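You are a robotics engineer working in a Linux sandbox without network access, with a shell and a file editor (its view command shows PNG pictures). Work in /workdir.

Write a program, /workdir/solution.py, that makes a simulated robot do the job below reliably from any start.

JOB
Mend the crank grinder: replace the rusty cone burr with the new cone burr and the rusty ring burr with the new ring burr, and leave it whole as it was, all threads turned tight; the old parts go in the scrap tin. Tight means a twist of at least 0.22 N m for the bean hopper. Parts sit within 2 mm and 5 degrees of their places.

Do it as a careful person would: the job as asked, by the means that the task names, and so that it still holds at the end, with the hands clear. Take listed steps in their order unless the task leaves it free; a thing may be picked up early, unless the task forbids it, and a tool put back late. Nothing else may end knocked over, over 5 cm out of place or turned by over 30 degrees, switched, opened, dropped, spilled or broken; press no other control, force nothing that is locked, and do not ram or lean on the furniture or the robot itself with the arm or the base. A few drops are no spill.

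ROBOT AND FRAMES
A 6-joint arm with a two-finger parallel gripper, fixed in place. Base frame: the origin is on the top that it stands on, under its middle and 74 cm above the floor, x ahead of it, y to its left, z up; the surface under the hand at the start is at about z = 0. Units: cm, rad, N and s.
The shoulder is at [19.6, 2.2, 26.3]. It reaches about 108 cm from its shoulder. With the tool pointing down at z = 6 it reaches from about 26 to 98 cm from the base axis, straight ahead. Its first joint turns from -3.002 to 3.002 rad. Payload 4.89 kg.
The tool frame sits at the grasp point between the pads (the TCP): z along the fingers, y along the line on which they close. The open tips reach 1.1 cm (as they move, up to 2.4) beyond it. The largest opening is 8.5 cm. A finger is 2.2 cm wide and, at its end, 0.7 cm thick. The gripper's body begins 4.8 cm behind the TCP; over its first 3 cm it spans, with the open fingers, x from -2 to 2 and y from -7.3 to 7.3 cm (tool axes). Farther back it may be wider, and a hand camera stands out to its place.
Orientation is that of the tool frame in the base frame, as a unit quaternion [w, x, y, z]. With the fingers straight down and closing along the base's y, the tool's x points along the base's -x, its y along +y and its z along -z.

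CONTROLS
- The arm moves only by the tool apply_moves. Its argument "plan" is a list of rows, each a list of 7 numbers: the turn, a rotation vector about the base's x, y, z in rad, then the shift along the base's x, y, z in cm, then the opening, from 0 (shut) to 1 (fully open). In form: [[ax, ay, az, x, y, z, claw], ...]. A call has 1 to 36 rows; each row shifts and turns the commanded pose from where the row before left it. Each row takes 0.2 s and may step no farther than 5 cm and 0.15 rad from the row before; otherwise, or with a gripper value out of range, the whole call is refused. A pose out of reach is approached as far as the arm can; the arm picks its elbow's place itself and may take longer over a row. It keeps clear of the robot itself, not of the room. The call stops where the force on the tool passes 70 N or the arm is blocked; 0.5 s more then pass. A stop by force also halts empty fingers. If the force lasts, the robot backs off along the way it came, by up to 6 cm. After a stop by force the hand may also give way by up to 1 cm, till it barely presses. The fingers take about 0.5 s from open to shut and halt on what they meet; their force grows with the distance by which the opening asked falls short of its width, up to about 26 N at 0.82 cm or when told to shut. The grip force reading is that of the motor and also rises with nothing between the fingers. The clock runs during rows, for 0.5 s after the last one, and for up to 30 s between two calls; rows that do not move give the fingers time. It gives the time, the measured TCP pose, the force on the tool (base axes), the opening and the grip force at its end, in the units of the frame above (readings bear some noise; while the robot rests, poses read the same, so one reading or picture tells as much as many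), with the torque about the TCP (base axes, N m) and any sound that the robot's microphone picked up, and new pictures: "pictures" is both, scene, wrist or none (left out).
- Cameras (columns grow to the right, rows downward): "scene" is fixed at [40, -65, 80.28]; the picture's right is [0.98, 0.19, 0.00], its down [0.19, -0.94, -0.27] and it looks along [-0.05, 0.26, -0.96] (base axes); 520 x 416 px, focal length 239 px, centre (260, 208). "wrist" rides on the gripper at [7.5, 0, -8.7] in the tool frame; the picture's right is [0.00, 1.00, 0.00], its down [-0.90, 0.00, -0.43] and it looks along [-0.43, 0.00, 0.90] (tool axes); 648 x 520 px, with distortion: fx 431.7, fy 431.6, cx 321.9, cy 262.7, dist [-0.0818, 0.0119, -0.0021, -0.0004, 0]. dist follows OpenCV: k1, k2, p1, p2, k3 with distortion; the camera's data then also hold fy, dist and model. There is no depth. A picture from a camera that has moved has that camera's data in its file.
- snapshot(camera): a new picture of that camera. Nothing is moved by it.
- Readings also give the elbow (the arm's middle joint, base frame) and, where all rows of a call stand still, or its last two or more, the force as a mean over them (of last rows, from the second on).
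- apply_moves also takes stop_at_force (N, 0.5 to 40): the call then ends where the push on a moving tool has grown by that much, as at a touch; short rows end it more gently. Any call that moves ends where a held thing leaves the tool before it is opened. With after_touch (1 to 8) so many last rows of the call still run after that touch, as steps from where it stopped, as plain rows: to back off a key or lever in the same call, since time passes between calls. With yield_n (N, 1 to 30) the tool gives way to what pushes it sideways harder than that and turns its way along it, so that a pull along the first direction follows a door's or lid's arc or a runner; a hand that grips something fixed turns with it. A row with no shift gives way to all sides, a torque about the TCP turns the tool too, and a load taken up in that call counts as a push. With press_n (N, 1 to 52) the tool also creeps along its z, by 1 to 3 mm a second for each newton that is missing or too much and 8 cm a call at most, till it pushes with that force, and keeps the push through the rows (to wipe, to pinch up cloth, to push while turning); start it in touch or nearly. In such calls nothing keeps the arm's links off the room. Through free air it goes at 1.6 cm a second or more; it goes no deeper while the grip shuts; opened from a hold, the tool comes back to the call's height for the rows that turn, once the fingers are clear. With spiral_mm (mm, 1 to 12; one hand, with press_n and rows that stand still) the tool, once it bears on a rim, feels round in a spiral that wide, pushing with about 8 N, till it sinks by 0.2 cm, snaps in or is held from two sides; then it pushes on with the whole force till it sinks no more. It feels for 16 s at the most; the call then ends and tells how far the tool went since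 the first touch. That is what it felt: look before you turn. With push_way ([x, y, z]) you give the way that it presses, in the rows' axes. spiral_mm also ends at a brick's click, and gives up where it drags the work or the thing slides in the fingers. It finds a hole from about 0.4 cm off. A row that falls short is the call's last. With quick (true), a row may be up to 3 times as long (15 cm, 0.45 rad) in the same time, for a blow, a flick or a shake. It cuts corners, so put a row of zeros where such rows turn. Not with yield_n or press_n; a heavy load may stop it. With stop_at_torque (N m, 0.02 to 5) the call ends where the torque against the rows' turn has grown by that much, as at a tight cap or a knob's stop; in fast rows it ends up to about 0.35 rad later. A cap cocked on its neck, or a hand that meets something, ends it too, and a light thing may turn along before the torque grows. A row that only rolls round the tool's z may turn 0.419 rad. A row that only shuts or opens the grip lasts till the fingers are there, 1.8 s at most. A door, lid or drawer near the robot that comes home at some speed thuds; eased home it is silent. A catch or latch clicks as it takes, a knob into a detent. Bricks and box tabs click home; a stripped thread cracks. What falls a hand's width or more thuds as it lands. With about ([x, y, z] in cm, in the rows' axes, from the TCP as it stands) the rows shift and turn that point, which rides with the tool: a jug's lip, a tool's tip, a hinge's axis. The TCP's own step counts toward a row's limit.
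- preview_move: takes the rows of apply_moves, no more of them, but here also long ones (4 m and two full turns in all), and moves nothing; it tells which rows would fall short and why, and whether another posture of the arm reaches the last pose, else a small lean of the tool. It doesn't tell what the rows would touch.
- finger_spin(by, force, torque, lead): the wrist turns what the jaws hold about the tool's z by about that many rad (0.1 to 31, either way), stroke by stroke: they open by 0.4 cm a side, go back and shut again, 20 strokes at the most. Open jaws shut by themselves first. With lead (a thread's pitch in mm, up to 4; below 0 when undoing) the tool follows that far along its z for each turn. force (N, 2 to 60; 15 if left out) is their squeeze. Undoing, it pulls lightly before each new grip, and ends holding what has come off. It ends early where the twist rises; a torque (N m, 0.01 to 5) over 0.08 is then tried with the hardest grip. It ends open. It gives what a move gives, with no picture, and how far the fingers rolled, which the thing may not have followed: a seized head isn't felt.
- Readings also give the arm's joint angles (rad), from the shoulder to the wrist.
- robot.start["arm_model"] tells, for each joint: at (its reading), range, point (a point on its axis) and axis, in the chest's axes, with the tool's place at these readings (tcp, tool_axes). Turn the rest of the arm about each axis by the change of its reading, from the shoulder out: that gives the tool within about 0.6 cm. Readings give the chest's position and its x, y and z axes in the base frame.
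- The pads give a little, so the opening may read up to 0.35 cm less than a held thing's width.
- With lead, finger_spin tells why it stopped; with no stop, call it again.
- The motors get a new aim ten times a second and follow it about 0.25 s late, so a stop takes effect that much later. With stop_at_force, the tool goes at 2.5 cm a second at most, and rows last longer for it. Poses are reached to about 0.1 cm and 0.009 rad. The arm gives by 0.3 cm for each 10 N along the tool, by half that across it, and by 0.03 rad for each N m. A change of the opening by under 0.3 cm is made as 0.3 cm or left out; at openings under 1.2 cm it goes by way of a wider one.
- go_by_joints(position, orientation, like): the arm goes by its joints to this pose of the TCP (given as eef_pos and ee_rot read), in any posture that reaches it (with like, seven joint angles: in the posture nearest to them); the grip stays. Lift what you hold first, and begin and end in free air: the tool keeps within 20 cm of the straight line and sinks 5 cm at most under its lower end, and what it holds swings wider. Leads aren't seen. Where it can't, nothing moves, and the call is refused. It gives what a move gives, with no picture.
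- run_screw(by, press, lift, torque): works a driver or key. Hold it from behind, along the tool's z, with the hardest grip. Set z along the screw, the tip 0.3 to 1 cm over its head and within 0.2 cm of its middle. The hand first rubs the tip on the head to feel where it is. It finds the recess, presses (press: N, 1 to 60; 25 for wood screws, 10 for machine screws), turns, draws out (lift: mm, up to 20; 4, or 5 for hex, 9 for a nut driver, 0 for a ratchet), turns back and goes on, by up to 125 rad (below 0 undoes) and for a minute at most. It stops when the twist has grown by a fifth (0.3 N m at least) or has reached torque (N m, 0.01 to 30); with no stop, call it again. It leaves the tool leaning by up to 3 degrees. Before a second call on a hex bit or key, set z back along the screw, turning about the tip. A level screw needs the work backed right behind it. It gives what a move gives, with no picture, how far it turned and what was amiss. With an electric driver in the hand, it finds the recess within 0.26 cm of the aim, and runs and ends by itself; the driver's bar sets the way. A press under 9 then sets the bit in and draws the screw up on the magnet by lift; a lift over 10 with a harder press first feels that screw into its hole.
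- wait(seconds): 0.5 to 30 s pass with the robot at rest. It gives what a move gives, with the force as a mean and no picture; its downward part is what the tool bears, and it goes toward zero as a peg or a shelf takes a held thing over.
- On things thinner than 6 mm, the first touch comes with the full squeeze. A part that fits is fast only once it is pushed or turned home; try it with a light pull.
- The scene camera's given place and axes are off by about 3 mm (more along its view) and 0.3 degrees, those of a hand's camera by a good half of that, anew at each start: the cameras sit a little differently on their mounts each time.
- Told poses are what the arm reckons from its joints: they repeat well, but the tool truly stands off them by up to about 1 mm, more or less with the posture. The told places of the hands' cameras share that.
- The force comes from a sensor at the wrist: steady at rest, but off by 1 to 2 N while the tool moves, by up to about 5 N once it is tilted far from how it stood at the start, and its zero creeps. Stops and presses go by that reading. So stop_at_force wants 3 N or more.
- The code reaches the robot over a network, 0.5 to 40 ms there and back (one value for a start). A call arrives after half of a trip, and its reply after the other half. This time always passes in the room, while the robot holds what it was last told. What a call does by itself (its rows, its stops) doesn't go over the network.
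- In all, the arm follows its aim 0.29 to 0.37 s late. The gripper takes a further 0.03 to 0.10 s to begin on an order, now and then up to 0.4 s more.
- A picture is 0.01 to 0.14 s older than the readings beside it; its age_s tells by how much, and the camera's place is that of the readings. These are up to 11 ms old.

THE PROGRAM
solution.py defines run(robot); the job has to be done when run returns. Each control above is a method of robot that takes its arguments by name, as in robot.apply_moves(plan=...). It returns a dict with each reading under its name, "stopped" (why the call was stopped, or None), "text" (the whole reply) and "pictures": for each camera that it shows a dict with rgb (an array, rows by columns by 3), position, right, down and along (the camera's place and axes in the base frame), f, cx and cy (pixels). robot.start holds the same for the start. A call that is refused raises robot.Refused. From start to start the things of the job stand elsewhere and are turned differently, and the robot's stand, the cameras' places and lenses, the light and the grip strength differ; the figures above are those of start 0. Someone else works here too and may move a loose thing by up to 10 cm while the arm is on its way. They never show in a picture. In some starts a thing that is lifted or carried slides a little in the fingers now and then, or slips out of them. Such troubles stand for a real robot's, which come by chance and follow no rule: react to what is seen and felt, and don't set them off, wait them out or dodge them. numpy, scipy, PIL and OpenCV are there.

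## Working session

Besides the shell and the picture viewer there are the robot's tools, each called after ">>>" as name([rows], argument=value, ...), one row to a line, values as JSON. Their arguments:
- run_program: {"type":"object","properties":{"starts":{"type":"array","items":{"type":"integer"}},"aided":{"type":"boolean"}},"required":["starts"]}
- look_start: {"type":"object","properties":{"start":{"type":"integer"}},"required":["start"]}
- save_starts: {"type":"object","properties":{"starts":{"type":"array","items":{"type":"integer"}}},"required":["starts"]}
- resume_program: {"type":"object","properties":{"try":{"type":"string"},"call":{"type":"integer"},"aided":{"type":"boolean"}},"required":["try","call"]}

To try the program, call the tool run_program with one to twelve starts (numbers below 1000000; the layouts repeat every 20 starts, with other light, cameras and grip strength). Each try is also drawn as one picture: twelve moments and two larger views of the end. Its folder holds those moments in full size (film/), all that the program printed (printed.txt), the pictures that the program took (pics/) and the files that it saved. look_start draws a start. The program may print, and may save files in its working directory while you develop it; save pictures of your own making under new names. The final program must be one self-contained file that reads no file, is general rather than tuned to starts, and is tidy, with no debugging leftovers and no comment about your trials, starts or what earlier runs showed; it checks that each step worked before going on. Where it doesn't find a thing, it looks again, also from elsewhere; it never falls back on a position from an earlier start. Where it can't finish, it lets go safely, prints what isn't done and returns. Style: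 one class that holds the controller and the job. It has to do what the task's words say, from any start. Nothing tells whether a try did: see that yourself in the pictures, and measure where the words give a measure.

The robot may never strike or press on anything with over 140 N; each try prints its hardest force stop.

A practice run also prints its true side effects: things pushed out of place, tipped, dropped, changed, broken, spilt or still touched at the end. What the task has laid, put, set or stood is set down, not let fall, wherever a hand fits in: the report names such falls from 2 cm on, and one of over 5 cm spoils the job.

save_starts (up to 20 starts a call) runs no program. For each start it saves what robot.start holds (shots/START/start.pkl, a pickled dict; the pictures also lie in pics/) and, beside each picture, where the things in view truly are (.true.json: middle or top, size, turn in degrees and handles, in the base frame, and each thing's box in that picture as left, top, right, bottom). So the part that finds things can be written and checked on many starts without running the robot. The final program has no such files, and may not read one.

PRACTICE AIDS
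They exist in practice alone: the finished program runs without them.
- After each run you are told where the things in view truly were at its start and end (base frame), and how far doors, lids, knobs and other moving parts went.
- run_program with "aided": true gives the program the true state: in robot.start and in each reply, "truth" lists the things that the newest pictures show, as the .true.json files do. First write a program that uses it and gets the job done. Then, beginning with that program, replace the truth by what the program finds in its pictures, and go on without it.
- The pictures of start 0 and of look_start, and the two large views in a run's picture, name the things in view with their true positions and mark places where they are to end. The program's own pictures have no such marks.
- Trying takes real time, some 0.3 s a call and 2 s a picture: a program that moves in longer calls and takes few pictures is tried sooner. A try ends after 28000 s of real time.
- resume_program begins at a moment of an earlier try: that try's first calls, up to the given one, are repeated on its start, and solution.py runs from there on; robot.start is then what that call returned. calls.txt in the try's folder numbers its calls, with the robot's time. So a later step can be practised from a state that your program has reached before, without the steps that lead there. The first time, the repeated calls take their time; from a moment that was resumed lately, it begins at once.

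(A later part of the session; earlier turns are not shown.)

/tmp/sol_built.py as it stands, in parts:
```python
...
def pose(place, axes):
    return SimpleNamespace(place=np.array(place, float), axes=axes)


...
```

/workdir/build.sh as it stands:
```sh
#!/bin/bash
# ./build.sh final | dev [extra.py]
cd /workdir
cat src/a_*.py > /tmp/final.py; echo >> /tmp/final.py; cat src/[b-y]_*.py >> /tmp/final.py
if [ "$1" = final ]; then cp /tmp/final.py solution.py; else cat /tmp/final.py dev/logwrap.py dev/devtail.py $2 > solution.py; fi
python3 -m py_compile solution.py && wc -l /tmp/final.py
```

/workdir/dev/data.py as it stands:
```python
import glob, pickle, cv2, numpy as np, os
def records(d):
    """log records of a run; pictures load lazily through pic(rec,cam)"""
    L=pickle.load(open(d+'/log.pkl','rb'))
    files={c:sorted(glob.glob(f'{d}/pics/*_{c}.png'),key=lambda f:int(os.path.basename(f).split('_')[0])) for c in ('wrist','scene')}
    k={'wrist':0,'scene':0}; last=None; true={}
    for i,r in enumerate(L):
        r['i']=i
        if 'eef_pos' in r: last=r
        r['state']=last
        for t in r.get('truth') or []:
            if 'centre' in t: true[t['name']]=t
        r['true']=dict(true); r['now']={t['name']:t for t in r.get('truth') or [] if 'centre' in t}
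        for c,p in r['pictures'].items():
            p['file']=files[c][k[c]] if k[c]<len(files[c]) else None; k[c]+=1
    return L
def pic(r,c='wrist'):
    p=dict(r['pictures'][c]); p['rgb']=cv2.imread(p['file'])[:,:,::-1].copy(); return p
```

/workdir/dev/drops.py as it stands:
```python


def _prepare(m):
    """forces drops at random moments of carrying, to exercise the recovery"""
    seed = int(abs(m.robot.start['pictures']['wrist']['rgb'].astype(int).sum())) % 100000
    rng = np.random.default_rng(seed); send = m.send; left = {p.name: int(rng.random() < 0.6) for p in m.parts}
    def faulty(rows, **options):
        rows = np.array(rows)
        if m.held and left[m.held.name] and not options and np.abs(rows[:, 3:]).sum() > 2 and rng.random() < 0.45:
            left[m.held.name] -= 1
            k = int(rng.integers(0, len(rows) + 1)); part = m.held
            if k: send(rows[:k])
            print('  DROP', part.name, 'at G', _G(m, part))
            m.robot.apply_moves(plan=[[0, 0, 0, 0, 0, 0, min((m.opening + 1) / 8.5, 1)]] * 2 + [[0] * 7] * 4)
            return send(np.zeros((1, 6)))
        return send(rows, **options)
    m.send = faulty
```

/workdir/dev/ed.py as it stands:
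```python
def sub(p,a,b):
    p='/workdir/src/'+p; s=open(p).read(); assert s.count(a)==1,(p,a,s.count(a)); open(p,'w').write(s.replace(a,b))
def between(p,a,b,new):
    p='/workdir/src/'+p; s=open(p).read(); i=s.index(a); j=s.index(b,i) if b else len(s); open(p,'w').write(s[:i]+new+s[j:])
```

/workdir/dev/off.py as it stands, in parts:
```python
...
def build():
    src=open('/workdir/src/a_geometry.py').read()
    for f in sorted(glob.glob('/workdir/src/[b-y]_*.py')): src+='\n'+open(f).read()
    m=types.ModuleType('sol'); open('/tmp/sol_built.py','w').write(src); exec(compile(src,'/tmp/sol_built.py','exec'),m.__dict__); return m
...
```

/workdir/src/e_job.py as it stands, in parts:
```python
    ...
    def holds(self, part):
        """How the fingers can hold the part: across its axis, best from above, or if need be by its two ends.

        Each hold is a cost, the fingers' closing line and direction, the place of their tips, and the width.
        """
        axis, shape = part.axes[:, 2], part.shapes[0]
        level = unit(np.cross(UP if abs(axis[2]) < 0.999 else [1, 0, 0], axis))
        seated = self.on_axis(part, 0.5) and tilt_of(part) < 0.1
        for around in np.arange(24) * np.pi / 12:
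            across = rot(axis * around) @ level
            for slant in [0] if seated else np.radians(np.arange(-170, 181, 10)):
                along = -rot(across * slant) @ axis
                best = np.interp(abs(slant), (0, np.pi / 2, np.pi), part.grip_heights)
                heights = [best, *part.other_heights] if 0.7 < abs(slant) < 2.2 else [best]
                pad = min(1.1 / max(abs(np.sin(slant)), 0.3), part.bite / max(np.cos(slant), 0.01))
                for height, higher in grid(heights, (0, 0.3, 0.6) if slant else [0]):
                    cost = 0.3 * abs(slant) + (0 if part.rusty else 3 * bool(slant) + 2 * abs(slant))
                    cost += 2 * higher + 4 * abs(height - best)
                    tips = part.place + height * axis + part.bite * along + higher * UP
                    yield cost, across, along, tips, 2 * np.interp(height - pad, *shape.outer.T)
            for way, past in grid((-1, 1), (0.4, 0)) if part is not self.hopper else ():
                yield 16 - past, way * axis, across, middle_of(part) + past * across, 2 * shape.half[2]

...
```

```bash
cd /workdir; ./py - <<'E'
from ed import *
sub('e_job.py',"heights = [best, *part.other_heights] if 0.7 < abs(slant) < 2.2 else [best]","heights = np.linspace(best, part.grip_heights[2], 4 if 0.7 < abs(slant) < 2.0 else 1)")
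E
(time ./py dev/tin_mc.py 1 30 v) > /tmp/mc1.txt 2>&1 &
(time ./py dev/tin_mc.py 2 30 v) > /tmp/mc2.txt 2>&1; wait; grep -v ring /tmp/mc1.txt /tmp/mc2.txt -h; grep -h "^\[" /tmp/mc?.txt
```

```text
across rusty cone burr tilt 100 T [-3.75 -4.2   1.56] axis [ 0.04  0.98 -0.18] 7.6s open 3.9 lean 30 tips [-0.01  0.33  0.51]
across rusty cone burr tilt 0 T [0.2  1.54 2.11] axis [ 0. -0.  1.] 1.9s open 4.0 lean 0 tips [0. 0. 2.]
across rusty cone burr tilt 100 T [-3.44  4.02  1.48] axis [ 0.22 -0.96 -0.18] 8.1s open 3.4 lean 30 tips [-0.03 -0.33  0.51]
across rusty cone burr tilt 100 T [3.37 2.94 1.48] axis [ 0.96 -0.22 -0.18] 3.5s open 3.5 lean 17 tips [-0.01 -0.15  1.88]
across rusty cone burr tilt 100 T [3.37 4.83 1.48] axis [ 0.88 -0.44 -0.18] 6.4s open 3.8 lean 25 tips [0.03 0.17 1.08]
across rusty cone burr tilt 100 T [3.5  2.66 1.48] axis [ 0.71  0.68 -0.18] 5.7s open 5.2 lean 17 tips [ 0.31 -0.16  0.67]
ends rusty cone burr tilt 100 T [-1.73  0.59  1.48] axis [-0.82 -0.55 -0.18] 6.0s open 4.0 lean 10 tips [ 0.02 -0.    1.7 ]
ends rusty cone burr tilt 100 T [-3.    0.93  1.48] axis [ 0.83  0.53 -0.18] 5.6s open 5.8 lean 10 tips [0.02 0.   1.7 ]
NONE rusty cone burr tilt 100 T [-3.19  5.56  1.48] axis [ 0.97 -0.15 -0.18] 9.0s 
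across rusty cone burr tilt 100 T [2.89 1.25 1.48] axis [ 0.02  0.98 -0.18] 2.5s open 4.2 lean 0 tips [ 0.6  -0.    2.78]
across rusty cone burr tilt 100 T [3.14 1.59 1.48] axis [-0.94  0.28 -0.18] 5.7s open 5.2 lean 17 tips [ 0.31 -0.16  0.67]
across rusty cone burr tilt 180 T [0.89 6.38 2.11] axis [-0.  0. -1.] 2.9s open 5.2 lean 0 tips [0.   0.   1.16]
NONE rusty cone burr tilt 100 T [3.3  0.69 1.48] axis [ 0.46  0.87 -0.18] 10.9s 
across rusty cone burr tilt 100 T [3.37 1.33 1.48] axis [ 0.97 -0.17 -0.18] 3.0s open 3.3 lean 0 tips [ 0.62 -0.    2.06]
across rusty cone burr tilt 100 T [-4.1   1.15  1.48] axis [-0.22 -0.96 -0.18] 7.3s open 3.4 lean 30 tips [-0.03 -0.33  0.51]
across rusty cone burr tilt 100 T [-2.66  0.88  1.48] axis [ 0.39  0.9  -0.18] 3.7s open 2.2 lean 10 tips [0.01 0.   2.84]
across rusty cone burr tilt 0 T [-1.52 -5.21  2.11] axis [ 0. -0.  1.] 4.7s open 4.0 lean 20 tips [-0.17  0.11  2.11]
NONE rusty cone burr tilt 100 T [3.95 2.13 1.48] axis [ 0.1   0.98 -0.18] 15.6s 
NONE rusty cone burr tilt 100 T [ 2.81 -3.69  1.48] axis [-0.83 -0.53 -0.18] 10.3s 
across rusty cone burr tilt 100 T [4.01 3.32 1.48] axis [ 0.14  0.97 -0.18] 11.4s open 3.4 lean 30 tips [-0.03 -0.33  0.51]

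real	2m41.880s
user	2m40.830s
sys	0m0.052s
across rusty cone burr tilt 100 T [-3.75 -4.2   1.56] axis [ 0.04  0.98 -0.18] 7.6s open 3.9 lean 30 tips [-0.01  0.33  0.51]
NONE rusty cone burr tilt 100 T [-3.61 -5.39  1.48] axis [ 0.01 -0.98 -0.18] 11.9s 
across rusty cone burr tilt 100 T [3.14 5.66 1.48] axis [ 0.98 -0.07 -0.18] 4.0s open 5.1 lean 0 tips [ 0.65 -0.    1.34]
across rusty cone burr tilt 0 T [1.72 1.11 2.11] axis [ 0. -0.  1.] 3.0s open 4.0 lean 0 tips [0. 0. 2.]
across rusty cone burr tilt 100 T [1.08 5.73 1.48] axis [-0.98 -0.02 -0.18] 2.4s open 4.9 lean 30 tips [ 0.2  -0.    2.22]
across rusty cone burr tilt 100 T [-3.36  1.77  1.48] axis [ 0.29 -0.94 -0.18] 8.0s open 3.4 lean 30 tips [-0.03 -0.33  0.51]
across rusty cone burr tilt 0 T [-1.35  5.8   2.11] axis [ 0. -0.  1.] 3.0s open 4.0 lean 30 tips [-0.11 -0.28  2.19]
across rusty cone burr tilt 180 T [4.39 4.64 2.11] axis [-0.  0. -1.] 2.8s open 5.2 lean 0 tips [0.   0.   1.16]
across rusty cone burr tilt 100 T [1.57 5.25 1.48] axis [-0.1  -0.98 -0.18] 2.1s open 4.2 lean 0 tips [ 0.6  -0.    2.78]
across rusty cone burr tilt 100 T [2.26 5.01 1.48] axis [ 0.52 -0.83 -0.18] 3.6s open 3.3 lean 24 tips [-0.07  0.14  2.34]
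across rusty cone burr tilt 100 T [2.63 5.26 1.48] axis [-0.92 -0.36 -0.18] 2.9s open 2.2 lean 20 tips [0.  0.  2.7]
across rusty cone burr tilt 100 T [-0.56  5.1   1.48] axis [-0.81 -0.56 -0.18] 2.9s open 2.7 lean 10 tips [0.01 0.   2.84]
across rusty cone burr tilt 0 T [-3.56  5.8   2.11] axis [ 0. -0.  1.] 4.2s open 4.0 lean 0 tips [0. 0. 2.]
across rusty cone burr tilt 100 T [-3.03  1.52  1.48] axis [ 0.69 -0.71 -0.18] 3.6s open 2.9 lean 0 tips [0.6  0.   2.78]
across rusty cone burr tilt 100 T [-3.02  4.26  1.48] axis [ 0.62 -0.76 -0.18] 3.1s open 2.9 lean 0 tips [0.6  0.   2.78]
NONE rusty cone burr tilt 100 T [-3.38  4.89  1.48] axis [-0.83 -0.54 -0.18] 9.3s 
across rusty cone burr tilt 0 T [3.78 4.36 2.11] axis [ 0. -0.  1.] 2.8s open 4.0 lean 0 tips [0. 0. 2.]
across rusty cone burr tilt 100 T [0.56 5.71 1.48] axis [-0.84  0.52 -0.18] 6.4s open 5.2 lean 17 tips [ 0.01 -0.16  0.62]
across rusty cone burr tilt 180 T [2.15 0.5  2.11] axis [-0.  0. -1.] 2.9s open 5.2 lean 0 tips [0.   0.   1.16]
across rusty cone burr tilt 180 T [3.06 0.1  2.11] axis [-0.  0. -1.] 2.8s open 5.2 lean 0 tips [0.   0.   1.16]

real	1m51.446s
user	1m51.212s
sys	0m0.052s
[(('rusty cone burr', 'NONE'), 4), (('rusty cone burr', 'across'), 14), (('rusty cone burr', 'ends'), 2), (('rusty ring burr', 'across'), 10)]
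[(('rusty cone burr', 'NONE'), 2), (('rusty cone burr', 'across'), 18), (('rusty ring burr', 'across'), 10)]
```

```bash
cd /workdir; ls -lt dev | head -40; for f in dev/res*; do echo "== $f"; cat $f; done
```

```text
total 160
-rw-r--r-- 1 agent agent 1941 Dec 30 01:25 tin_mc.py
-rw-r--r-- 1 agent agent 4673 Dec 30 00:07 devtail.py
-rw-r--r-- 1 agent agent 1693 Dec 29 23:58 tight.py
-rw-r--r-- 1 agent agent 1390 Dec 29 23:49 replay.py
-rw-r--r-- 1 agent agent 1859 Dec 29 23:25 accept3.py
-rw-r--r-- 1 agent agent 2576 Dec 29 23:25 accept.py
-rw-r--r-- 1 agent agent 1668 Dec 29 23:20 accept2.py
-rw-r--r-- 1 agent agent  599 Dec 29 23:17 pics1.py
-rw-r--r-- 1 agent agent 1043 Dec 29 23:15 e11.py
-rw-r--r-- 1 agent agent 1103 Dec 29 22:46 e10.py
-rw-r--r-- 1 agent agent  882 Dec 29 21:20 drops.py
-rw-r--r-- 1 agent agent  671 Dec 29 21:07 turns.py
-rw-r--r-- 1 agent agent  571 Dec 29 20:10 moves.py
-rw-r--r-- 1 agent agent  716 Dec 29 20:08 mem.py
-rw-r--r-- 1 agent agent 1273 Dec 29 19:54 seatfit.py
-rw-r--r-- 1 agent agent 1373 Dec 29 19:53 axis.py
-rw-r--r-- 1 agent agent  878 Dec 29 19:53 trk.py
-rwxr-xr-x 1 agent agent  306 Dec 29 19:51 events.sh
-rw-r--r-- 1 agent agent 2536 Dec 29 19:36 off.py
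-rw-r--r-- 1 agent agent  281 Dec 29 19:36 ed.py
-rw-r--r-- 1 agent agent 1272 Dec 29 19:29 logwrap.py
-rw-r--r-- 1 agent agent  944 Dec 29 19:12 show.py
-rw-r--r-- 1 agent agent 1903 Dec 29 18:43 dims.py
-rw-r--r-- 1 agent agent  891 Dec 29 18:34 data.py
-rw-r--r-- 1 agent agent 1168 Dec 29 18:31 slides.py
-rw-r--r-- 1 agent agent 6972 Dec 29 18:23 q1.py
-rw-r--r-- 1 agent agent 1116 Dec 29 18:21 e9.py
-rw-r--r-- 1 agent agent  645 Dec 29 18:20 montage.py
-rw-r--r-- 1 agent agent 1680 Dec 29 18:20 vis.py
-rw-r--r-- 1 agent agent 1097 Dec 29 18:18 e8.py
-rw-r--r-- 1 agent agent  799 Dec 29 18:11 e7.py
-rw-r--r-- 1 agent agent  835 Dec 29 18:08 e6.py
-rw-r--r-- 1 agent agent  605 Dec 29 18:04 e5.py
-rw-r--r-- 1 agent agent 2959 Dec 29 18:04 base.py
-rw-r--r-- 1 agent agent 1248 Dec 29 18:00 e4.py
-rw-r--r-- 1 agent agent  781 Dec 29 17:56 e3.py
-rw-r--r-- 1 agent agent  916 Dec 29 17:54 e2.py
-rw-r--r-- 1 agent agent  469 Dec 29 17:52 e1.py
== dev/res*cat: 'dev/res*': No such file or directory
```

```bash
cd /workdir; cat > dev/resume.py <<'E'
"""resume.py RUN CALL FIRST LAST : builds a dev solution that restores the belief at that call and runs steps FIRST..LAST"""
from off import *
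import sys,os
L=records('runs/'+sys.argv[1]); k=int(sys.argv[2]); b=L[k+1]['belief']; first,last=int(sys.argv[3]),int(sys.argv[4])
B={n:[np.array(x).tolist() for x in v] for n,v in b.items() if n not in('mount','held','grip')}
claw=[r['kw']['plan'][-1][6] for r in L[:k+1] if r['call']=='apply_moves'][-1]
open('/tmp/extra.py','w').write(f'''
def _prepare(m):
    B={B!r}
    m.mount=np.array({b['mount'].tolist()!r}); m.claw={claw!r}; m.robot.true.update({L[k]['true']!r})
    for body in (m.board,m.leaflet,m.grinder,m.tin,*m.parts):
        p,a,k=B[body.name]; body.place,body.axes,body.known=np.array(p),np.array(a),k
        if body.name=={b['held']!r}: m.held=body; m.grip=pose(*map(np.array,{[np.array(x).tolist() for x in b['grip']] if b['grip'] else None!r}))
    for step,part in ((2,m.old_ring),(3,m.old_cone),(4,m.new_cone),(5,m.new_ring)): part.settled=step<{first}
    f=m.carry_out; n=[-1]
    def g(*a):
        n[0]+=1
        if {first}<=n[0]<={last}: f(*a)
    m.carry_out=g
''')
os.system('./build.sh dev /tmp/extra.py')
E
./py dev/resume.py 037_start44 120 3 3; sed -n 118,124p runs/037_start44/calls.txt | cut -c1-150
```

```text
1279 /tmp/final.py
118 282.0 s preview_move
119 284.4 s apply_moves
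120 285.3 s apply_moves
121 289.6 s preview_move
122 290.8 s apply_moves
123 296.2 s apply_moves
124 297.0 s apply_moves
```

>>> resume_program(try="037_start44", call=120, aided=true)

```text
start 44: the program ran to its end; ended at 369 s after 45 calls; force stops 0; side effects: none; picture: runs/038_start44/film.png
truly, at the start (base frame, cm): new cone burr middle [48.5, -23.1, 2.8], turned -85.0 degrees; new ring burr middle [56.9, -2.7, 2.6], turned 167.0 degrees; bean hopper middle [60.5, -18.7, 17.8], turned -45.0 degrees; rusty ring burr middle [60.5, -18.7, 15.1], turned -45.0 degrees; scrap tin top [70.7, -33.2, 1.5], turned -45.0 degrees
truly, at the end (base frame, cm): new cone burr middle [48.5, -23.1, 2.8], turned -85.0 degrees; new ring burr middle [56.9, -2.7, 2.6], turned 167.0 degrees; bean hopper middle [43.9, -9.9, 5.1], turned 15.0 degrees; rusty cone burr middle [72.0, -30.5, 2.6], turned -104.0 degrees; rusty ring burr middle [69.6, -34.9, 3.0], turned -52.0 degrees; scrap tin top [70.6, -33.1, 1.5], turned -46.0 degrees; grinder crank middle [69.5, -19.7, 8.1], turned to 0.0 degrees (shut 0.0, open 360.0); crank grinder middle [61.5, -17.7, 8.3], turned -45.0 degrees; scrap tin middle [70.6, -33.1, 2.2], turned -46.0 degrees; grinder repair board middle [61.2, -18.0, 0.6], turned -45.0 degrees; grinder leaflet middle [103.2, -20.0, 13.3], turned -46.0 degrees
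truly, parts that move: grinder crank turns from 0 (shut) to 360 (open) degrees: 0 at the start, 0 to 0 on the way, 0 at the end
The grinder is mended. BAD 17.8/20 20.7/32 22.7/60 real 91 cpu 14 | setbacks 0
```

```bash
cd /workdir; cut -c1-200 runs/038_start44/trace.txt
```

```text
  [9 t300 c1.0] search:rusty cone 1 tilts reach 13: 0.21 at G[13.4 -8.3  3.3] err [-0.9  -0.56  0.7 ] tilt 6/101 yaw -13.0
  [9 t300 c2.7] search:rusty cone 2 tilts reach 13: 0.66 at G[13.8 -7.2  2.6] err [ 0.12 -0.05  0.  ] tilt 100/101 yaw -13.0
  [16 t317 c0.4] inspect:rusty cone True 0.70 G[13.7 -7.2  2.6] z 2.94 err [ 0.1  -0.04  0.03] tilt 100/101 yaw -13.0
  [25 t338 c8.1] pick_up:rusty cone w 2.73 grip [ 0.44 -0.    2.06] skew 100.0 lean 29 roll -1.4
  [30 t349 c0.0] measure_grip:rusty cone 0.59 grip [ 0.53 -0.02  2.1 ] skew 101.3 err [ 0.04 -0.03  0.05] tilt 101/101 yaw -105.0
  [33 t354 c0.0] lower:rusty cone above 0.08 z 2.96 err [ 0.08 -0.06  0.05] tilt 100/100 yaw -102.0
  [43 t367 c0.4] inspect:rusty cone True 0.71 G[16.4 -0.2  2.5] z 2.82 err [ 0.06  0.01 -0.08] tilt 100/101 yaw -104.0
The grinder is mended.
BAD 17.8/20 20.7/32 22.7/60 real 91 cpu 14
```

```bash
cd /workdir; ./build.sh dev dev/drops.py; cp -r src src_039
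```

```text
1279 /tmp/final.py
```

>>> run_program(starts=[67,68,69,70,71,72,73,74], aided=true)

```text
start 67: the program ran to its end; ended at 833 s after 337 calls; force stops 0; side effects: none; picture: runs/039_start67/film.png
truly, at the start (base frame, cm): new cone burr middle [49.0, -65.8, 2.8], turned 95.0 degrees; new ring burr middle [34.0, -53.1, 2.6], turned 49.0 degrees; bean hopper middle [24.4, -59.0, 17.8], turned 135.0 degrees; rusty cone burr middle [24.4, -59.0, 15.3], turned 135.0 degrees; rusty ring burr middle [24.4, -59.0, 15.1], turned 135.0 degrees; scrap tin top [14.2, -44.5, 1.5], turned 135.0 degrees
truly, at the end (base frame, cm): new cone burr middle [24.3, -58.8, 15.3], turned 76.0 degrees; new ring burr middle [24.4, -58.8, 15.1], turned 136.0 degrees; bean hopper middle [24.3, -58.8, 17.7], turned 111.0 degrees; rusty cone burr middle [12.1, -46.6, 3.2], turned 122.0 degrees; rusty ring burr middle [16.3, -42.3, 3.0], turned 55.0 degrees; scrap tin top [14.1, -44.6, 1.5], turned 135.0 degrees; grinder crank middle [15.2, -58.3, 8.1], turned to 0.0 degrees (shut 0.0, open 360.0); scrap tin middle [14.1, -44.6, 2.2], turned 135.0 degrees; crank grinder middle [23.3, -59.9, 8.3], turned 138.0 degrees; grinder repair board middle [23.7, -59.7, 0.6], turned 135.0 degrees; grinder leaflet middle [-18.4, -58.2, 13.3], turned 136.0 degrees
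truly, parts that move: grinder crank turns from 0 (shut) to 360 (open) degrees: 0 at the start, 0 to 0 on the way, 0 at the end
The grinder is mended. OK 0.0/-2 0.1/-2 0.1/333 real 978 cpu 38 | setbacks 4

start 68: the program ran to its end; ended at 728 s after 323 calls; force stops 0; side effects: none; picture: runs/039_start68/film.png
truly, at the start (base frame, cm): new cone burr middle [28.6, -42.0, 2.8], turned 161.0 degrees; new ring burr middle [12.6, -37.3, 2.6], turned 157.0 degrees; bean hopper middle [19.5, -56.0, 17.8], turned -90.0 degrees; rusty cone burr middle [19.5, -56.0, 15.3], turned -90.0 degrees; rusty ring burr middle [19.5, -56.0, 15.1], turned -90.0 degrees; scrap tin top [16.5, -73.5, 1.5], turned -90.0 degrees; crank grinder middle [21.0, -56.0, 8.3], turned -90.0 degrees; grinder crank middle [25.3, -63.1, 8.1], turned to 0.0 degrees (shut 0.0, open 360.0)
truly, at the end (base frame, cm): new cone burr middle [19.4, -56.0, 15.3], turned 151.0 degrees; new ring burr middle [19.4, -56.0, 15.1], turned 91.0 degrees; bean hopper middle [19.4, -56.0, 17.7], turned -68.0 degrees; rusty cone burr middle [20.2, -74.5, 3.2], turned -53.0 degrees; rusty ring burr middle [14.5, -73.5, 3.0], turned -90.0 degrees; scrap tin top [16.5, -73.5, 1.5], turned -90.0 degrees; grinder crank middle [25.0, -63.3, 8.1], turned to 0.0 degrees (shut 0.0, open 360.0); scrap tin middle [16.5, -73.5, 2.2], turned -90.0 degrees; crank grinder middle [20.9, -56.1, 8.3], turned -91.0 degrees; grinder repair board middle [20.5, -56.0, 0.6], turned -90.0 degrees; grinder leaflet middle [48.8, -88.0, 13.3], turned -92.0 degrees
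truly, parts that move: grinder crank turns from 0 (shut) to 360 (open) degrees: 0 at the start, 0 to 0 on the way, 0 at the end
The grinder is mended. OK 0.1/2 0.1/2 0.1/23 real 844 cpu 57 | setbacks 3

start 69: the program ran to its end; ended at 1012 s after 512 calls; force stops 0; side effects: none; picture: runs/039_start69/film.png
truly, at the start (base frame, cm): new cone burr middle [28.9, -47.2, 2.8], turned -97.0 degrees; new ring burr middle [35.7, -33.7, 2.6], turned -143.0 degrees; bean hopper middle [29.5, -56.0, 17.8], turned -90.0 degrees; rusty cone burr middle [29.5, -56.0, 15.3], turned -90.0 degrees; rusty ring burr middle [29.5, -56.0, 15.1], turned -90.0 degrees; scrap tin top [26.5, -73.5, 1.5], turned -90.0 degrees
truly, at the end (base frame, cm): new cone burr middle [29.4, -55.9, 15.3], turned -148.0 degrees; new ring burr middle [29.4, -55.8, 15.1], turned -93.0 degrees; bean hopper middle [29.4, -55.8, 17.7], turned -84.0 degrees; rusty cone burr middle [30.6, -73.5, 3.2], turned -89.0 degrees; rusty ring burr middle [24.5, -73.5, 3.0], turned -98.0 degrees; scrap tin top [26.5, -73.5, 1.5], turned -90.0 degrees; grinder crank middle [35.0, -63.1, 8.1], turned to 0.0 degrees (shut 0.0, open 360.0); crank grinder middle [30.9, -55.9, 8.3], turned -91.0 degrees; scrap tin middle [26.5, -73.5, 2.2], turned -90.0 degrees; grinder repair board middle [30.5, -56.0, 0.6], turned -90.0 degrees; grinder leaflet middle [59.0, -89.4, 13.3], turned -91.0 degrees
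truly, parts that move: grinder crank turns from 0 (shut) to 360 (open) degrees: 0 at the start, 0 to 0 on the way, 0 at the end
The grinder is mended. OK 0.0/3 0.1/-2 0.1/7 real 1041 cpu 54 | setbacks 9

start 70: the program ran to its end; ended at 707 s after 326 calls; force stops 0; side effects: none; picture: runs/039_start70/film.png
truly, at the start (base frame, cm): new cone burr middle [28.5, -32.4, 2.8], turned 119.0 degrees; new ring burr middle [41.9, -46.0, 2.6], turned -16.0 degrees; bean hopper middle [29.5, -56.0, 17.8], turned -90.0 degrees; rusty cone burr middle [29.5, -56.0, 15.3], turned -90.0 degrees; rusty ring burr middle [29.5, -56.0, 15.1], turned -90.0 degrees; scrap tin top [26.5, -73.5, 1.5], turned -90.0 degrees; crank grinder middle [31.0, -56.0, 8.3], turned -90.0 degrees; grinder crank middle [35.3, -63.1, 8.1], turned to 0.0 degrees (shut 0.0, open 360.0)
truly, at the end (base frame, cm): new cone burr middle [29.4, -55.8, 15.3], turned 148.0 degrees; new ring burr middle [29.3, -55.8, 15.1], turned 88.0 degrees; bean hopper middle [29.3, -55.8, 17.8], turned -54.0 degrees; rusty cone burr middle [30.8, -75.4, 3.2], turned -101.0 degrees; rusty ring burr middle [24.4, -73.5, 3.0], turned -98.0 degrees; scrap tin top [26.4, -73.5, 1.5], turned -90.0 degrees; grinder crank middle [35.1, -63.0, 8.1], turned to 0.0 degrees (shut 0.0, open 360.0); scrap tin middle [26.4, -73.5, 2.2], turned -90.0 degrees; crank grinder middle [30.8, -55.8, 8.3], turned -90.0 degrees; grinder repair board middle [30.5, -56.0, 0.6], turned -90.0 degrees; grinder leaflet middle [58.5, -89.0, 13.3], turned -90.0 degrees
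truly, parts that move: grinder crank turns from 0 (shut) to 360 (open) degrees: 0 at the start, 0 to 0 on the way, 0 at the end
The grinder is mended. OK 0.1/-2 0.0/-2 0.0/36 real 845 cpu 37 | setbacks 4

start 71: the program ran to its end; ended at 822 s after 384 calls; force stops 0; side effects: none; picture: runs/039_start71/film.png
truly, at the start (base frame, cm): new cone burr middle [74.8, -17.5, 2.8], turned -107.0 degrees; new ring burr middle [77.3, -30.3, 2.6], turned 9.0 degrees; bean hopper middle [54.0, -29.5, 17.8], turned -180.0 degrees; rusty ring burr middle [54.0, -29.5, 15.1], turned -180.0 degrees; scrap tin top [36.5, -26.5, 1.5], turned -180.0 degrees; crank grinder middle [54.0, -31.0, 8.3], turned -180.0 degrees; grinder crank middle [46.9, -35.3, 8.1], turned to 0.0 degrees (shut 0.0, open 360.0); scrap tin middle [36.5, -26.5, 2.2], turned -180.0 degrees; grinder repair board middle [54.0, -30.5, 0.6], turned -180.0 degrees
truly, at the end (base frame, cm): bean hopper middle [54.0, -29.4, 17.7], turned -159.0 degrees; rusty cone burr middle [35.4, -30.6, 3.2], turned 128.0 degrees; rusty ring burr middle [36.4, -24.6, 3.0], turned 165.0 degrees; scrap tin top [36.5, -26.5, 1.5], turned 180.0 degrees; grinder crank middle [46.9, -35.2, 8.1], turned to 0.0 degrees (shut 0.0, open 360.0); scrap tin middle [36.5, -26.5, 2.2], turned 180.0 degrees; crank grinder middle [54.0, -30.9, 8.3], turned 180.0 degrees; grinder repair board middle [54.0, -30.5, 0.6], turned -180.0 degrees; grinder leaflet middle [20.8, -58.9, 13.3], turned 180.0 degrees
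truly, parts that move: grinder crank turns from 0 (shut) to 360 (open) degrees: 0 at the start, 0 to 0 on the way, 0 at the end
The grinder is mended. OK 0.1/2 0.0/-1 0.1/21 real 919 cpu 44 | setbacks 4

start 72: the program ran to its end; ended at 815 s after 648 calls; force stops 0; side effects: cone burr is still touched; picture: runs/039_start72/film.png
truly, at the start (base frame, cm): new cone burr middle [21.4, -45.9, 2.8], turned -129.0 degrees; new ring burr middle [32.5, -36.3, 2.6], turned -36.0 degrees; bean hopper middle [19.5, -56.0, 17.8], turned -90.0 degrees; rusty cone burr middle [19.5, -56.0, 15.3], turned -90.0 degrees; rusty ring burr middle [19.5, -56.0, 15.1], turned -90.0 degrees; scrap tin top [16.5, -73.5, 1.5], turned -90.0 degrees; crank grinder middle [21.0, -56.0, 8.3], turned -90.0 degrees; grinder crank middle [25.3, -63.1, 8.1], turned to 0.0 degrees (shut 0.0, open 360.0); grinder repair board middle [20.5, -56.0, 0.6], turned -90.0 degrees
truly, at the end (base frame, cm): new cone burr middle [21.8, -37.9, 26.2], turned -121.0 degrees; new ring burr middle [32.5, -36.3, 2.6], turned -36.0 degrees; bean hopper middle [8.1, -39.9, 5.1], turned 70.0 degrees; rusty cone burr middle [20.5, -74.5, 3.2], turned -127.0 degrees; rusty ring burr middle [14.5, -72.5, 3.0], turned -124.0 degrees; scrap tin top [16.5, -73.5, 1.5], turned -90.0 degrees; crank grinder middle [21.0, -56.0, 8.3], turned -90.0 degrees; grinder crank middle [25.2, -63.1, 8.1], turned to 0.0 degrees (shut 0.0, open 360.0); grinder repair board middle [20.5, -56.0, 0.6], turned -90.0 degrees; scrap tin middle [16.5, -73.5, 2.2], turned -90.0 degrees
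truly, parts that move: grinder crank turns from 0 (shut) to 360 (open) degrees: 0 at the start, 0 to 0 on the way, 0 at the end
The hand could not be taken clear. BAD 21.3/29 26.7/54 23.5/160 real 974 cpu 148 | setbacks 16

start 73: the program ran to its end; ended at 746 s after 352 calls; force stops 0; side effects: cone burr worn was dropped, not set down; picture: runs/039_start73/film.png
truly, at the start (base frame, cm): new cone burr middle [20.2, -38.8, 2.8], turned -19.0 degrees; new ring burr middle [35.2, -37.4, 2.6], turned -13.0 degrees; bean hopper middle [24.5, -51.0, 17.8], turned -90.0 degrees; rusty cone burr middle [24.5, -51.0, 15.3], turned -90.0 degrees; rusty ring burr middle [24.5, -51.0, 15.1], turned -90.0 degrees; scrap tin top [21.5, -68.5, 1.5], turned -90.0 degrees
truly, at the end (base frame, cm): bean hopper middle [24.7, -50.7, 17.7], turned 109.0 degrees; rusty cone burr middle [25.6, -69.6, 3.2], turned -144.0 degrees; rusty ring burr middle [19.6, -68.5, 3.0], turned -105.0 degrees; scrap tin top [21.5, -68.5, 1.5], turned -90.0 degrees; grinder crank middle [30.4, -57.9, 8.1], turned to 0.0 degrees (shut 0.0, open 360.0); scrap tin middle [21.5, -68.5, 2.2], turned -90.0 degrees; crank grinder middle [26.2, -50.7, 8.3], turned -91.0 degrees; grinder repair board middle [25.5, -51.0, 0.6], turned -90.0 degrees; grinder leaflet middle [53.5, -84.0, 13.3], turned -90.0 degrees
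truly, parts that move: grinder crank turns from 0 (shut) to 360 (open) degrees: 0 at the start, 0 to 0 on the way, 0 at the end
The grinder is mended. OK 0.0/-3 0.0/0 0.1/200 real 848 cpu 41 | setbacks 3

start 74: the program ran to its end; ended at 793 s after 461 calls; force stops 0; side effects: none; picture: runs/039_start74/film.png
truly, at the start (base frame, cm): new cone burr middle [32.8, 41.6, 2.8], turned -90.0 degrees; new ring burr middle [32.6, 49.1, 2.6], turned 27.0 degrees; bean hopper middle [20.5, 56.0, 17.8], turned 90.0 degrees; rusty cone burr middle [20.5, 56.0, 15.3], turned 90.0 degrees; rusty ring burr middle [20.5, 56.0, 15.1], turned 90.0 degrees; scrap tin top [23.5, 73.5, 1.5], turned 90.0 degrees; crank grinder middle [19.0, 56.0, 8.3], turned 90.0 degrees; grinder crank middle [14.7, 63.1, 8.1], turned to 0.0 degrees (shut 0.0, open 360.0)
truly, at the end (base frame, cm): new cone burr middle [20.6, 55.9, 15.3], turned -94.0 degrees; new ring burr middle [20.6, 55.9, 15.1], turned 87.0 degrees; bean hopper middle [20.6, 55.9, 17.7], turned 171.0 degrees; rusty cone burr middle [19.6, 72.5, 3.2], turned 82.0 degrees; rusty ring burr middle [24.6, 73.5, 3.0], turned 135.0 degrees; scrap tin top [23.5, 73.5, 1.5], turned 90.0 degrees; grinder crank middle [14.9, 63.1, 8.1], turned to 0.0 degrees (shut 0.0, open 360.0); crank grinder middle [19.1, 55.9, 8.3], turned 89.0 degrees; scrap tin middle [23.5, 73.5, 2.2], turned 90.0 degrees; grinder repair board middle [19.5, 56.0, 0.6], turned 90.0 degrees; grinder leaflet middle [-8.4, 89.0, 13.3], turned 90.0 degrees
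truly, parts that move: grinder crank turns from 0 (shut) to 360 (open) degrees: 0 at the start, 0 to 0 on the way, 0 at the end
The grinder is mended. OK 0.0/-3 0.0/-2 0.1/82 real 911 cpu 61 | setbacks 5
```

```bash
cd /workdir; grep -n "" runs/039_start72/trace.txt | tail -n +9 | cut -c1-190
```

```text
9:  [26 t56 c1.2] inspect:bean hopper True 0.84 G[-0.   0.  17.8] z 13.75 err [-0.02 -0.02 -0.05] tilt 0/0 yaw -90.0 | grinder err [-0.03 -0.02 -0.05] tilt 0/0 yaw -90.0 off [0. 0.]
10:  [36 t178 c0.1] spin: it has come off its thread and is still held [-12.584, -9.425]
11:  [37 t179 c0.3] pick_up:bean hopper w 5.96 grip [ 0.03 -0.    5.75] skew 0.0 lean 1 roll -2.6
12:  DROP bean hopper at G [-16.9  -7.1  26.2]
13:Trying again to take the hopper off: it slipped out of the fingers.
14:  [53 t207 c1.5] search:bean hopper 1 tilts reach 13: 0.17 at G[ -6.7 -18.5   4.1] err [-11.38 -10.22 -21.77] tilt 0/1 yaw -29.0
15:  [53 t207 c3.2] search:bean hopper 2 tilts reach 13: 0.21 at G[-16.   -4.3   4.2] err [  2.77  -0.97 -21.71] tilt 90/1 yaw -29.0
16:  [53 t207 c21.0] search:bean hopper 12 tilts reach 13: 0.25 at G[-19.7 -11.4   4.5] err [ -4.28   2.8  -21.38] tilt 102/1 yaw -29.0
17:  [62 t251 c1.5] search:bean hopper 1 tilts reach 13: 0.21 at G[-19.5  12.8   5.6] err [ 19.91   2.59 -20.27] tilt 0/1 yaw -29.0
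18:  [62 t251 c3.0] search:bean hopper 2 tilts reach 13: 0.28 at G[-8.1 -3.2  4. ] err [  3.92  -8.83 -21.87] tilt 92/1 yaw -29.0
19:  [62 t251 c18.8] search:bean hopper 12 tilts reach 13: 0.26 at G[-8.1 -3.2  3.9] err [  3.9   -8.83 -21.97] tilt 92/1 yaw -29.0
20:  [189 t294 c1.4] search:bean hopper 1 tilts reach 13: 0.19 at G[-5.  -5.1  7. ] err [  1.97 -11.95 -18.88] tilt 0/1 yaw -29.0
21:  [189 t294 c3.0] search:bean hopper 2 tilts reach 13: 0.84 at G[ -6.1 -24.9   4. ] err [-17.86 -10.79 -21.87] tilt 179/1 yaw -29.0
22:  [268 t313 c2.4] inspect:bean hopper True 0.80 G[ -6.1 -24.9   4. ] z 8.00 err [-17.86 -10.81 -21.9 ] tilt 179/1 yaw -29.0
23:  [282 t337 c0.9] pick_up:bean hopper w 5.92 grip [ 3.13 -0.   -2.  ] skew 129.9 lean 50 roll -0.5
24:  [292 t346 c0.2] measure_grip:bean hopper 0.53 grip [ 3.14 -0.01 -1.94] skew 131.2 err [0.04 0.   0.1 ] tilt 91/90 yaw 135.0
25:  [295 t352 c0.0] lower:bean hopper above 0.09 z 4.16 err [-0.01  0.06  0.04] tilt 90/90 yaw 135.0
26:  [305 t365 c0.4] inspect:bean hopper True 0.70 G[-15.8  -9.4   4. ] z 3.98 err [-0.02 -0.01 -0.09] tilt 90/90 yaw 135.0
27:  [331 t384 c1.8] pick_up:bean hopper w 5.88 grip [ 4.96 -0.    1.53] skew 80.3 lean 9 roll 0.5
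28:  [335 t388 c0.0] measure_grip:bean hopper 0.72 grip [5.   0.01 1.44] skew 81.0 err [ 0.04 -0.08  0.04] tilt 91/91 yaw 158.0
29:  [338 t393 c0.0] lower:bean hopper above 0.24 z 4.31 err [-0.03 -0.01  0.11] tilt 90/88 yaw 156.0
30:  [350 t406 c0.4] inspect:bean hopper True 0.61 G[-15.9 -11.5   4. ] z 4.01 err [-0.15  0.05 -0.07] tilt 90/90 yaw 158.0
31:  [359 t424 c1.0] pick_up:bean hopper w 5.92 grip [3.83 0.   3.97] skew 50.0 lean 40 roll 0.0
32:  [378 t432 c0.0] measure_grip:bean hopper 0.60 grip [3.85 0.05 4.02] skew 50.1 err [-0.13 -0.1  -0.04] tilt 0/1 yaw 70.0
33:  [381 t438 c0.0] lower:bean hopper above -0.00 z 1.10 err [-0.13 -0.1  -0.  ] tilt 0/0 yaw 70.0
34:  [396 t454 c0.5] inspect:bean hopper True 0.80 G[-16.1 -11.4   5.1] z 1.08 err [-0.07 -0.05 -0.02] tilt 0/0 yaw 70.0
35:Trying again to put the rusty ring burr in the tin: the hand finds no clear way.
36:  [457 t472 c0.9] inspect:rusty ring True 0.79 G[-0.  0. 15.] z 13.46 err [-0.03 -0.01 -0.14] tilt 0/0 yaw -90.0 | grinder err [-0.04 -0.02 -0.05] tilt 0/0 yaw -90.0 off [-0.    0.01]
37:Trying again to put the rusty ring burr in the tin: it slipped out of the fingers.
38:  [480 t508 c1.0] search:rusty ring 1 tilts reach 13: 0.00 at G[-0.3 -0.7 16.1] err [-0.72  0.29  0.96] tilt 0/0 yaw -90.0
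39:  [480 t508 c2.7] search:rusty ring 2 tilts reach 13: 0.00 at G[ 4.6 -2.7  5.2] err [-2.74 -4.61 -9.9 ] tilt 91/0 yaw -90.0
40:  [480 t508 c16.3] search:rusty ring 12 tilts reach 13: 0.72 at G[-0.1 -0.2 15.4] err [-0.25  0.1   0.25] tilt 11/0 yaw -90.0
41:  [487 t539 c0.9] inspect:rusty ring True 0.81 G[-0.  0. 15.] z 13.50 err [-0.01 -0.01 -0.1 ] tilt 0/0 yaw -90.0 | grinder err [-0.04 -0.02 -0.05] tilt 0/0 yaw -90.0 off [-0.    0.03]
42:  DROP rusty ring burr at G [-0.  0. 15.]
43:  [497 t557 c0.5] pick_up:rusty ring w 4.32 grip [-0.06  0.    3.74] skew 0.1 lean 0 roll -0.5
44:  [502 t568 c0.0] measure_grip:rusty ring 0.79 grip [-0.13 -0.04  3.85] skew 0.8 err [-0.05 -0.13 -0.06] tilt 1/0 yaw -124.0
45:  [505 t572 c0.0] lower:rusty ring above -0.04 z 1.42 err [-0.01 -0.06 -0.08] tilt 0/0 yaw -124.0
46:  [515 t584 c0.3] inspect:rusty ring True 0.84 G[16.5 -4.9  2.9] z 1.38 err [ 0.02  0.   -0.12] tilt 0/0 yaw -124.0
47:  [522 t594 c0.8] inspect:rusty cone True 0.84 G[-0.  -0.  15.3] z 13.59 err [-0.04 -0.02 -0.01] tilt 0/0 yaw -90.0 | grinder err [-0.05 -0.03 -0.05] tilt 0/0 yaw -90.0 off [0.   0.01]
48:  DROP rusty cone burr at G [-0.  -0.  15.3]
49:  [532 t610 c0.3] pick_up:rusty cone w 1.60 grip [0.03 0.   4.28] skew 0.1 lean 0 roll 0.5
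50:  [537 t621 c0.0] measure_grip:rusty cone 0.59 grip [0.01 0.04 4.34] skew 0.1 err [-0.03 -0.03 -0.04] tilt 0/0 yaw -128.0
51:  [540 t626 c0.0] lower:rusty cone above 0.02 z 1.47 err [ 0.01 -0.07 -0.03] tilt 0/0 yaw -127.0
52:  [550 t638 c0.4] inspect:rusty cone True 0.79 G[18.5  1.1  3.2] z 1.47 err [ 0.02 -0.03 -0.03] tilt 0/0 yaw -127.0
53:  [559 t650 c0.5] inspect:new cone True 0.55 G[-10.1   1.9   2.8] z 1.10 err [-0.02 -0.04 -0.  ] tilt 0/0 yaw -128.0
54:  DROP new cone burr at G [-10.1   1.9   2.8]
55:  [569 t670 c1.2] pick_up:new cone w 1.56 grip [-0.06 -0.    4.3 ] skew 0.0 lean 0 roll 0.0
56:  [573 t674 c0.1] measure_grip:new cone 0.60 grip [-0.25 -0.    4.9 ] skew 7.0 err [-0.28 -0.32 -0.59] tilt 7/0 yaw -174.0
57:Trying again to fit the new cone burr: the new cone burr has shifted in the fingers.
58:Trying again to fit the new cone burr: it slipped out of the fingers.
59:  [591 t711 c0.9] search:new cone 1 tilts reach 13: 0.31 at G[-18.4   0.5   2.7] err [-0.03  1.22  0.54] tilt 5/101 yaw 171.0
60:  [591 t711 c2.2] search:new cone 2 tilts reach 13: 0.63 at G[-17.1   0.5   2.1] err [-0.02  0.01 -0.1 ] tilt 102/101 yaw 171.0
61:  [598 t729 c0.3] search:new cone 1 tilts reach 3: 0.22 at G[-19.3   0.5   2.9] err [-0.04  2.21  0.68] tilt 0/101 yaw 171.0
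62:  [598 t729 c2.6] search:new cone 19 tilts reach 3: 0.51 at G[-17.1   0.5   2. ] err [-0.01 -0.01 -0.15] tilt 101/101 yaw 171.0
63:  [598 t729 c3.3] inspect:new cone True 0.51 G[-17.1   0.5   2. ] z 2.37 err [-0.01 -0.01 -0.15] tilt 101/101 yaw 171.0
64:  [607 t748 c1.5] pick_up:new cone w 1.56 grip [ 2.63 -0.    1.86] skew 99.9 lean 1 roll -0.0
65:  [612 t756 c0.1] measure_grip:new cone 0.71 grip [ 3.1 -0.   1.8] skew 98.6 err [ 0.   -0.01 -0.04] tilt 99/99 yaw -121.0
66:Trying again to fit the new cone burr: the new cone burr has shifted in the fingers.
67:  [617 t762 c0.0] measure_grip:new cone 0.72 grip [ 3.11 -0.03  1.81] skew 98.6 err [-0.01 -0.03 -0.01] tilt 100/100 yaw -123.0
68:  [620 t767 c0.0] lower:new cone above -0.07 z 2.41 err [-0.1  -0.05 -0.1 ] tilt 100/100 yaw -122.0
69:  [630 t781 c0.4] inspect:new cone True 0.66 G[-13.9   4.7   2.1] z 2.47 err [-0.09 -0.06 -0.06] tilt 101/101 yaw -123.0
70:  [639 t796 c1.6] pick_up:new cone w 1.56 grip [2.59 0.   1.22] skew 100.0 lean 1 roll -1.0
71:  [644 t804 c0.1] measure_grip:new cone 0.75 grip [ 3.07 -0.02  1.26] skew 98.3 err [-0.05 -0.03 -0.03] tilt 98/98 yaw -121.0
72:Trying again to fit the new cone burr: the new cone burr has shifted in the fingers.
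73:Trying again to fit the new cone burr: the hand finds no clear way.
74:Trying again to fit the new cone burr: the hand finds no clear way.
75:Trying again to fit the new cone burr: the hand finds no clear way.
76:Trying again to fit the new cone burr: the hand finds no clear way.
77:Trying again to fit the new cone burr: the hand finds no clear way.
78:Trying again to fit the new cone burr: the hand finds no clear way.
79:Trying again to fit the new cone burr: the hand finds no clear way.
80:Trying again to fit the new cone burr: the hand finds no clear way.
81:Trying again to fit the new cone burr: the hand finds no clear way.
82:Stopped: too many setbacks. Not done: fit the new cone burr; fit the new ring burr; screw the hopper on tight; check that the rusty ring burr is still in the tin; check that the rusty con
83:The hand could not be taken clear.
84:BAD 21.3/29 26.7/54 23.5/160 real 974 cpu 148
```

```bash
cd /workdir; grep "cone\|DROP\|Trying" runs/039_start73/trace.txt | tail -n +3 | head -30 | cut -c1-190
```

```text
  DROP bean hopper at G [-0.2 -0.1 24.6]
Trying again to take the hopper off: it slipped out of the fingers.
  [126 t331 c0.8] inspect:rusty cone True 0.85 G[-0.1 -0.  15.4] z 13.70 err [0.06 0.02 0.1 ] tilt 0/0 yaw -90.0 | grinder err [ 0.05 -0.06 -0.05] tilt 0/0 yaw -90.0 off [0.01 0.  ]
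  [135 t344 c0.3] pick_up:rusty cone w 1.59 grip [-0.08  0.    4.25] skew 0.3 lean 0 roll 0.6
  DROP rusty cone burr at G [15.4  1.1 19.4]
Trying again to put the rusty cone burr in the tin: it slipped out of the fingers.
  [151 t367 c0.9] search:rusty cone 1 tilts reach 13: 0.83 at G[15.4  1.2  3.3] err [ 0.07 -0.08  0.06] tilt 0/0 yaw -121.0
  [158 t382 c0.3] inspect:rusty cone True 0.79 G[15.4  1.1  3.3] z 1.57 err [ 0.07 -0.08  0.07] tilt 0/0 yaw -121.0
  [167 t399 c1.6] pick_up:rusty cone w 1.57 grip [ 0.02 -0.    4.27] skew 0.2 lean 0 roll 0.9
  [171 t402 c0.0] measure_grip:rusty cone 0.58 grip [-0.    0.03  4.35] skew 0.1 err [ 0.05 -0.04 -0.02] tilt 0/0 yaw -144.0
  [174 t406 c0.0] lower:rusty cone above 0.09 z 1.46 err [ 0.04 -0.   -0.04] tilt 0/0 yaw -144.0
  [184 t418 c0.3] inspect:rusty cone True 0.79 G[18.5  1.1  3.2] z 1.54 err [0.08 0.02 0.04] tilt 0/0 yaw -144.0
  [192 t428 c0.4] inspect:new cone True 0.67 G[-12.2  -4.3   2.8] z 1.08 err [ 0.07 -0.04 -0.02] tilt 0/0 yaw -19.0
  [201 t443 c1.0] pick_up:new cone w 1.59 grip [ 0.03 -0.    4.34] skew 0.0 lean 0 roll 0.3
  [205 t447 c0.0] measure_grip:new cone 0.55 grip [0.04 0.06 4.33] skew 0.4 err [ 0.03 -0.06  0.01] tilt 1/0 yaw -34.0
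  [208 t454 c0.0] lower:new cone above -1.78 z 13.62 err [ 0.01 -0.09  0.02] tilt 0/0 yaw -34.0
  [209 t455 c0.0] turn:new cone 1.47 True row 8:  roll 0.367 z 13.60 Tz 0.02 err [ 0.02 -0.09 -0.  ] tilt 0/0 yaw -23.0
  [210 t457 c0.0] turn:new cone -0.17 False row - roll 0.538 z 13.60 Tz 0.02 err [ 0.02 -0.09 -0.  ] tilt 0/0 yaw -33.0
  [221 t469 c0.8] inspect:new cone True 0.64 G[-0.1 -0.  15.3] z 13.61 err [ 0.06 -0.06  0.01] tilt 0/0 yaw -33.0 | grinder err [ 0.06 -0.07 -0.05] tilt 0/0 yaw -90.0 off [-0.01 -0.  ]
  DROP new ring burr at G [-13.5  10.7  12.3]
Trying again to fit the new ring burr: it slipped out of the fingers.
  [350 t744 c0.3] inspect:rusty cone True 0.79 G[18.5  1.1  3.2] z 1.52 err [0.1  0.03 0.02] tilt 0/0 yaw -144.0
```

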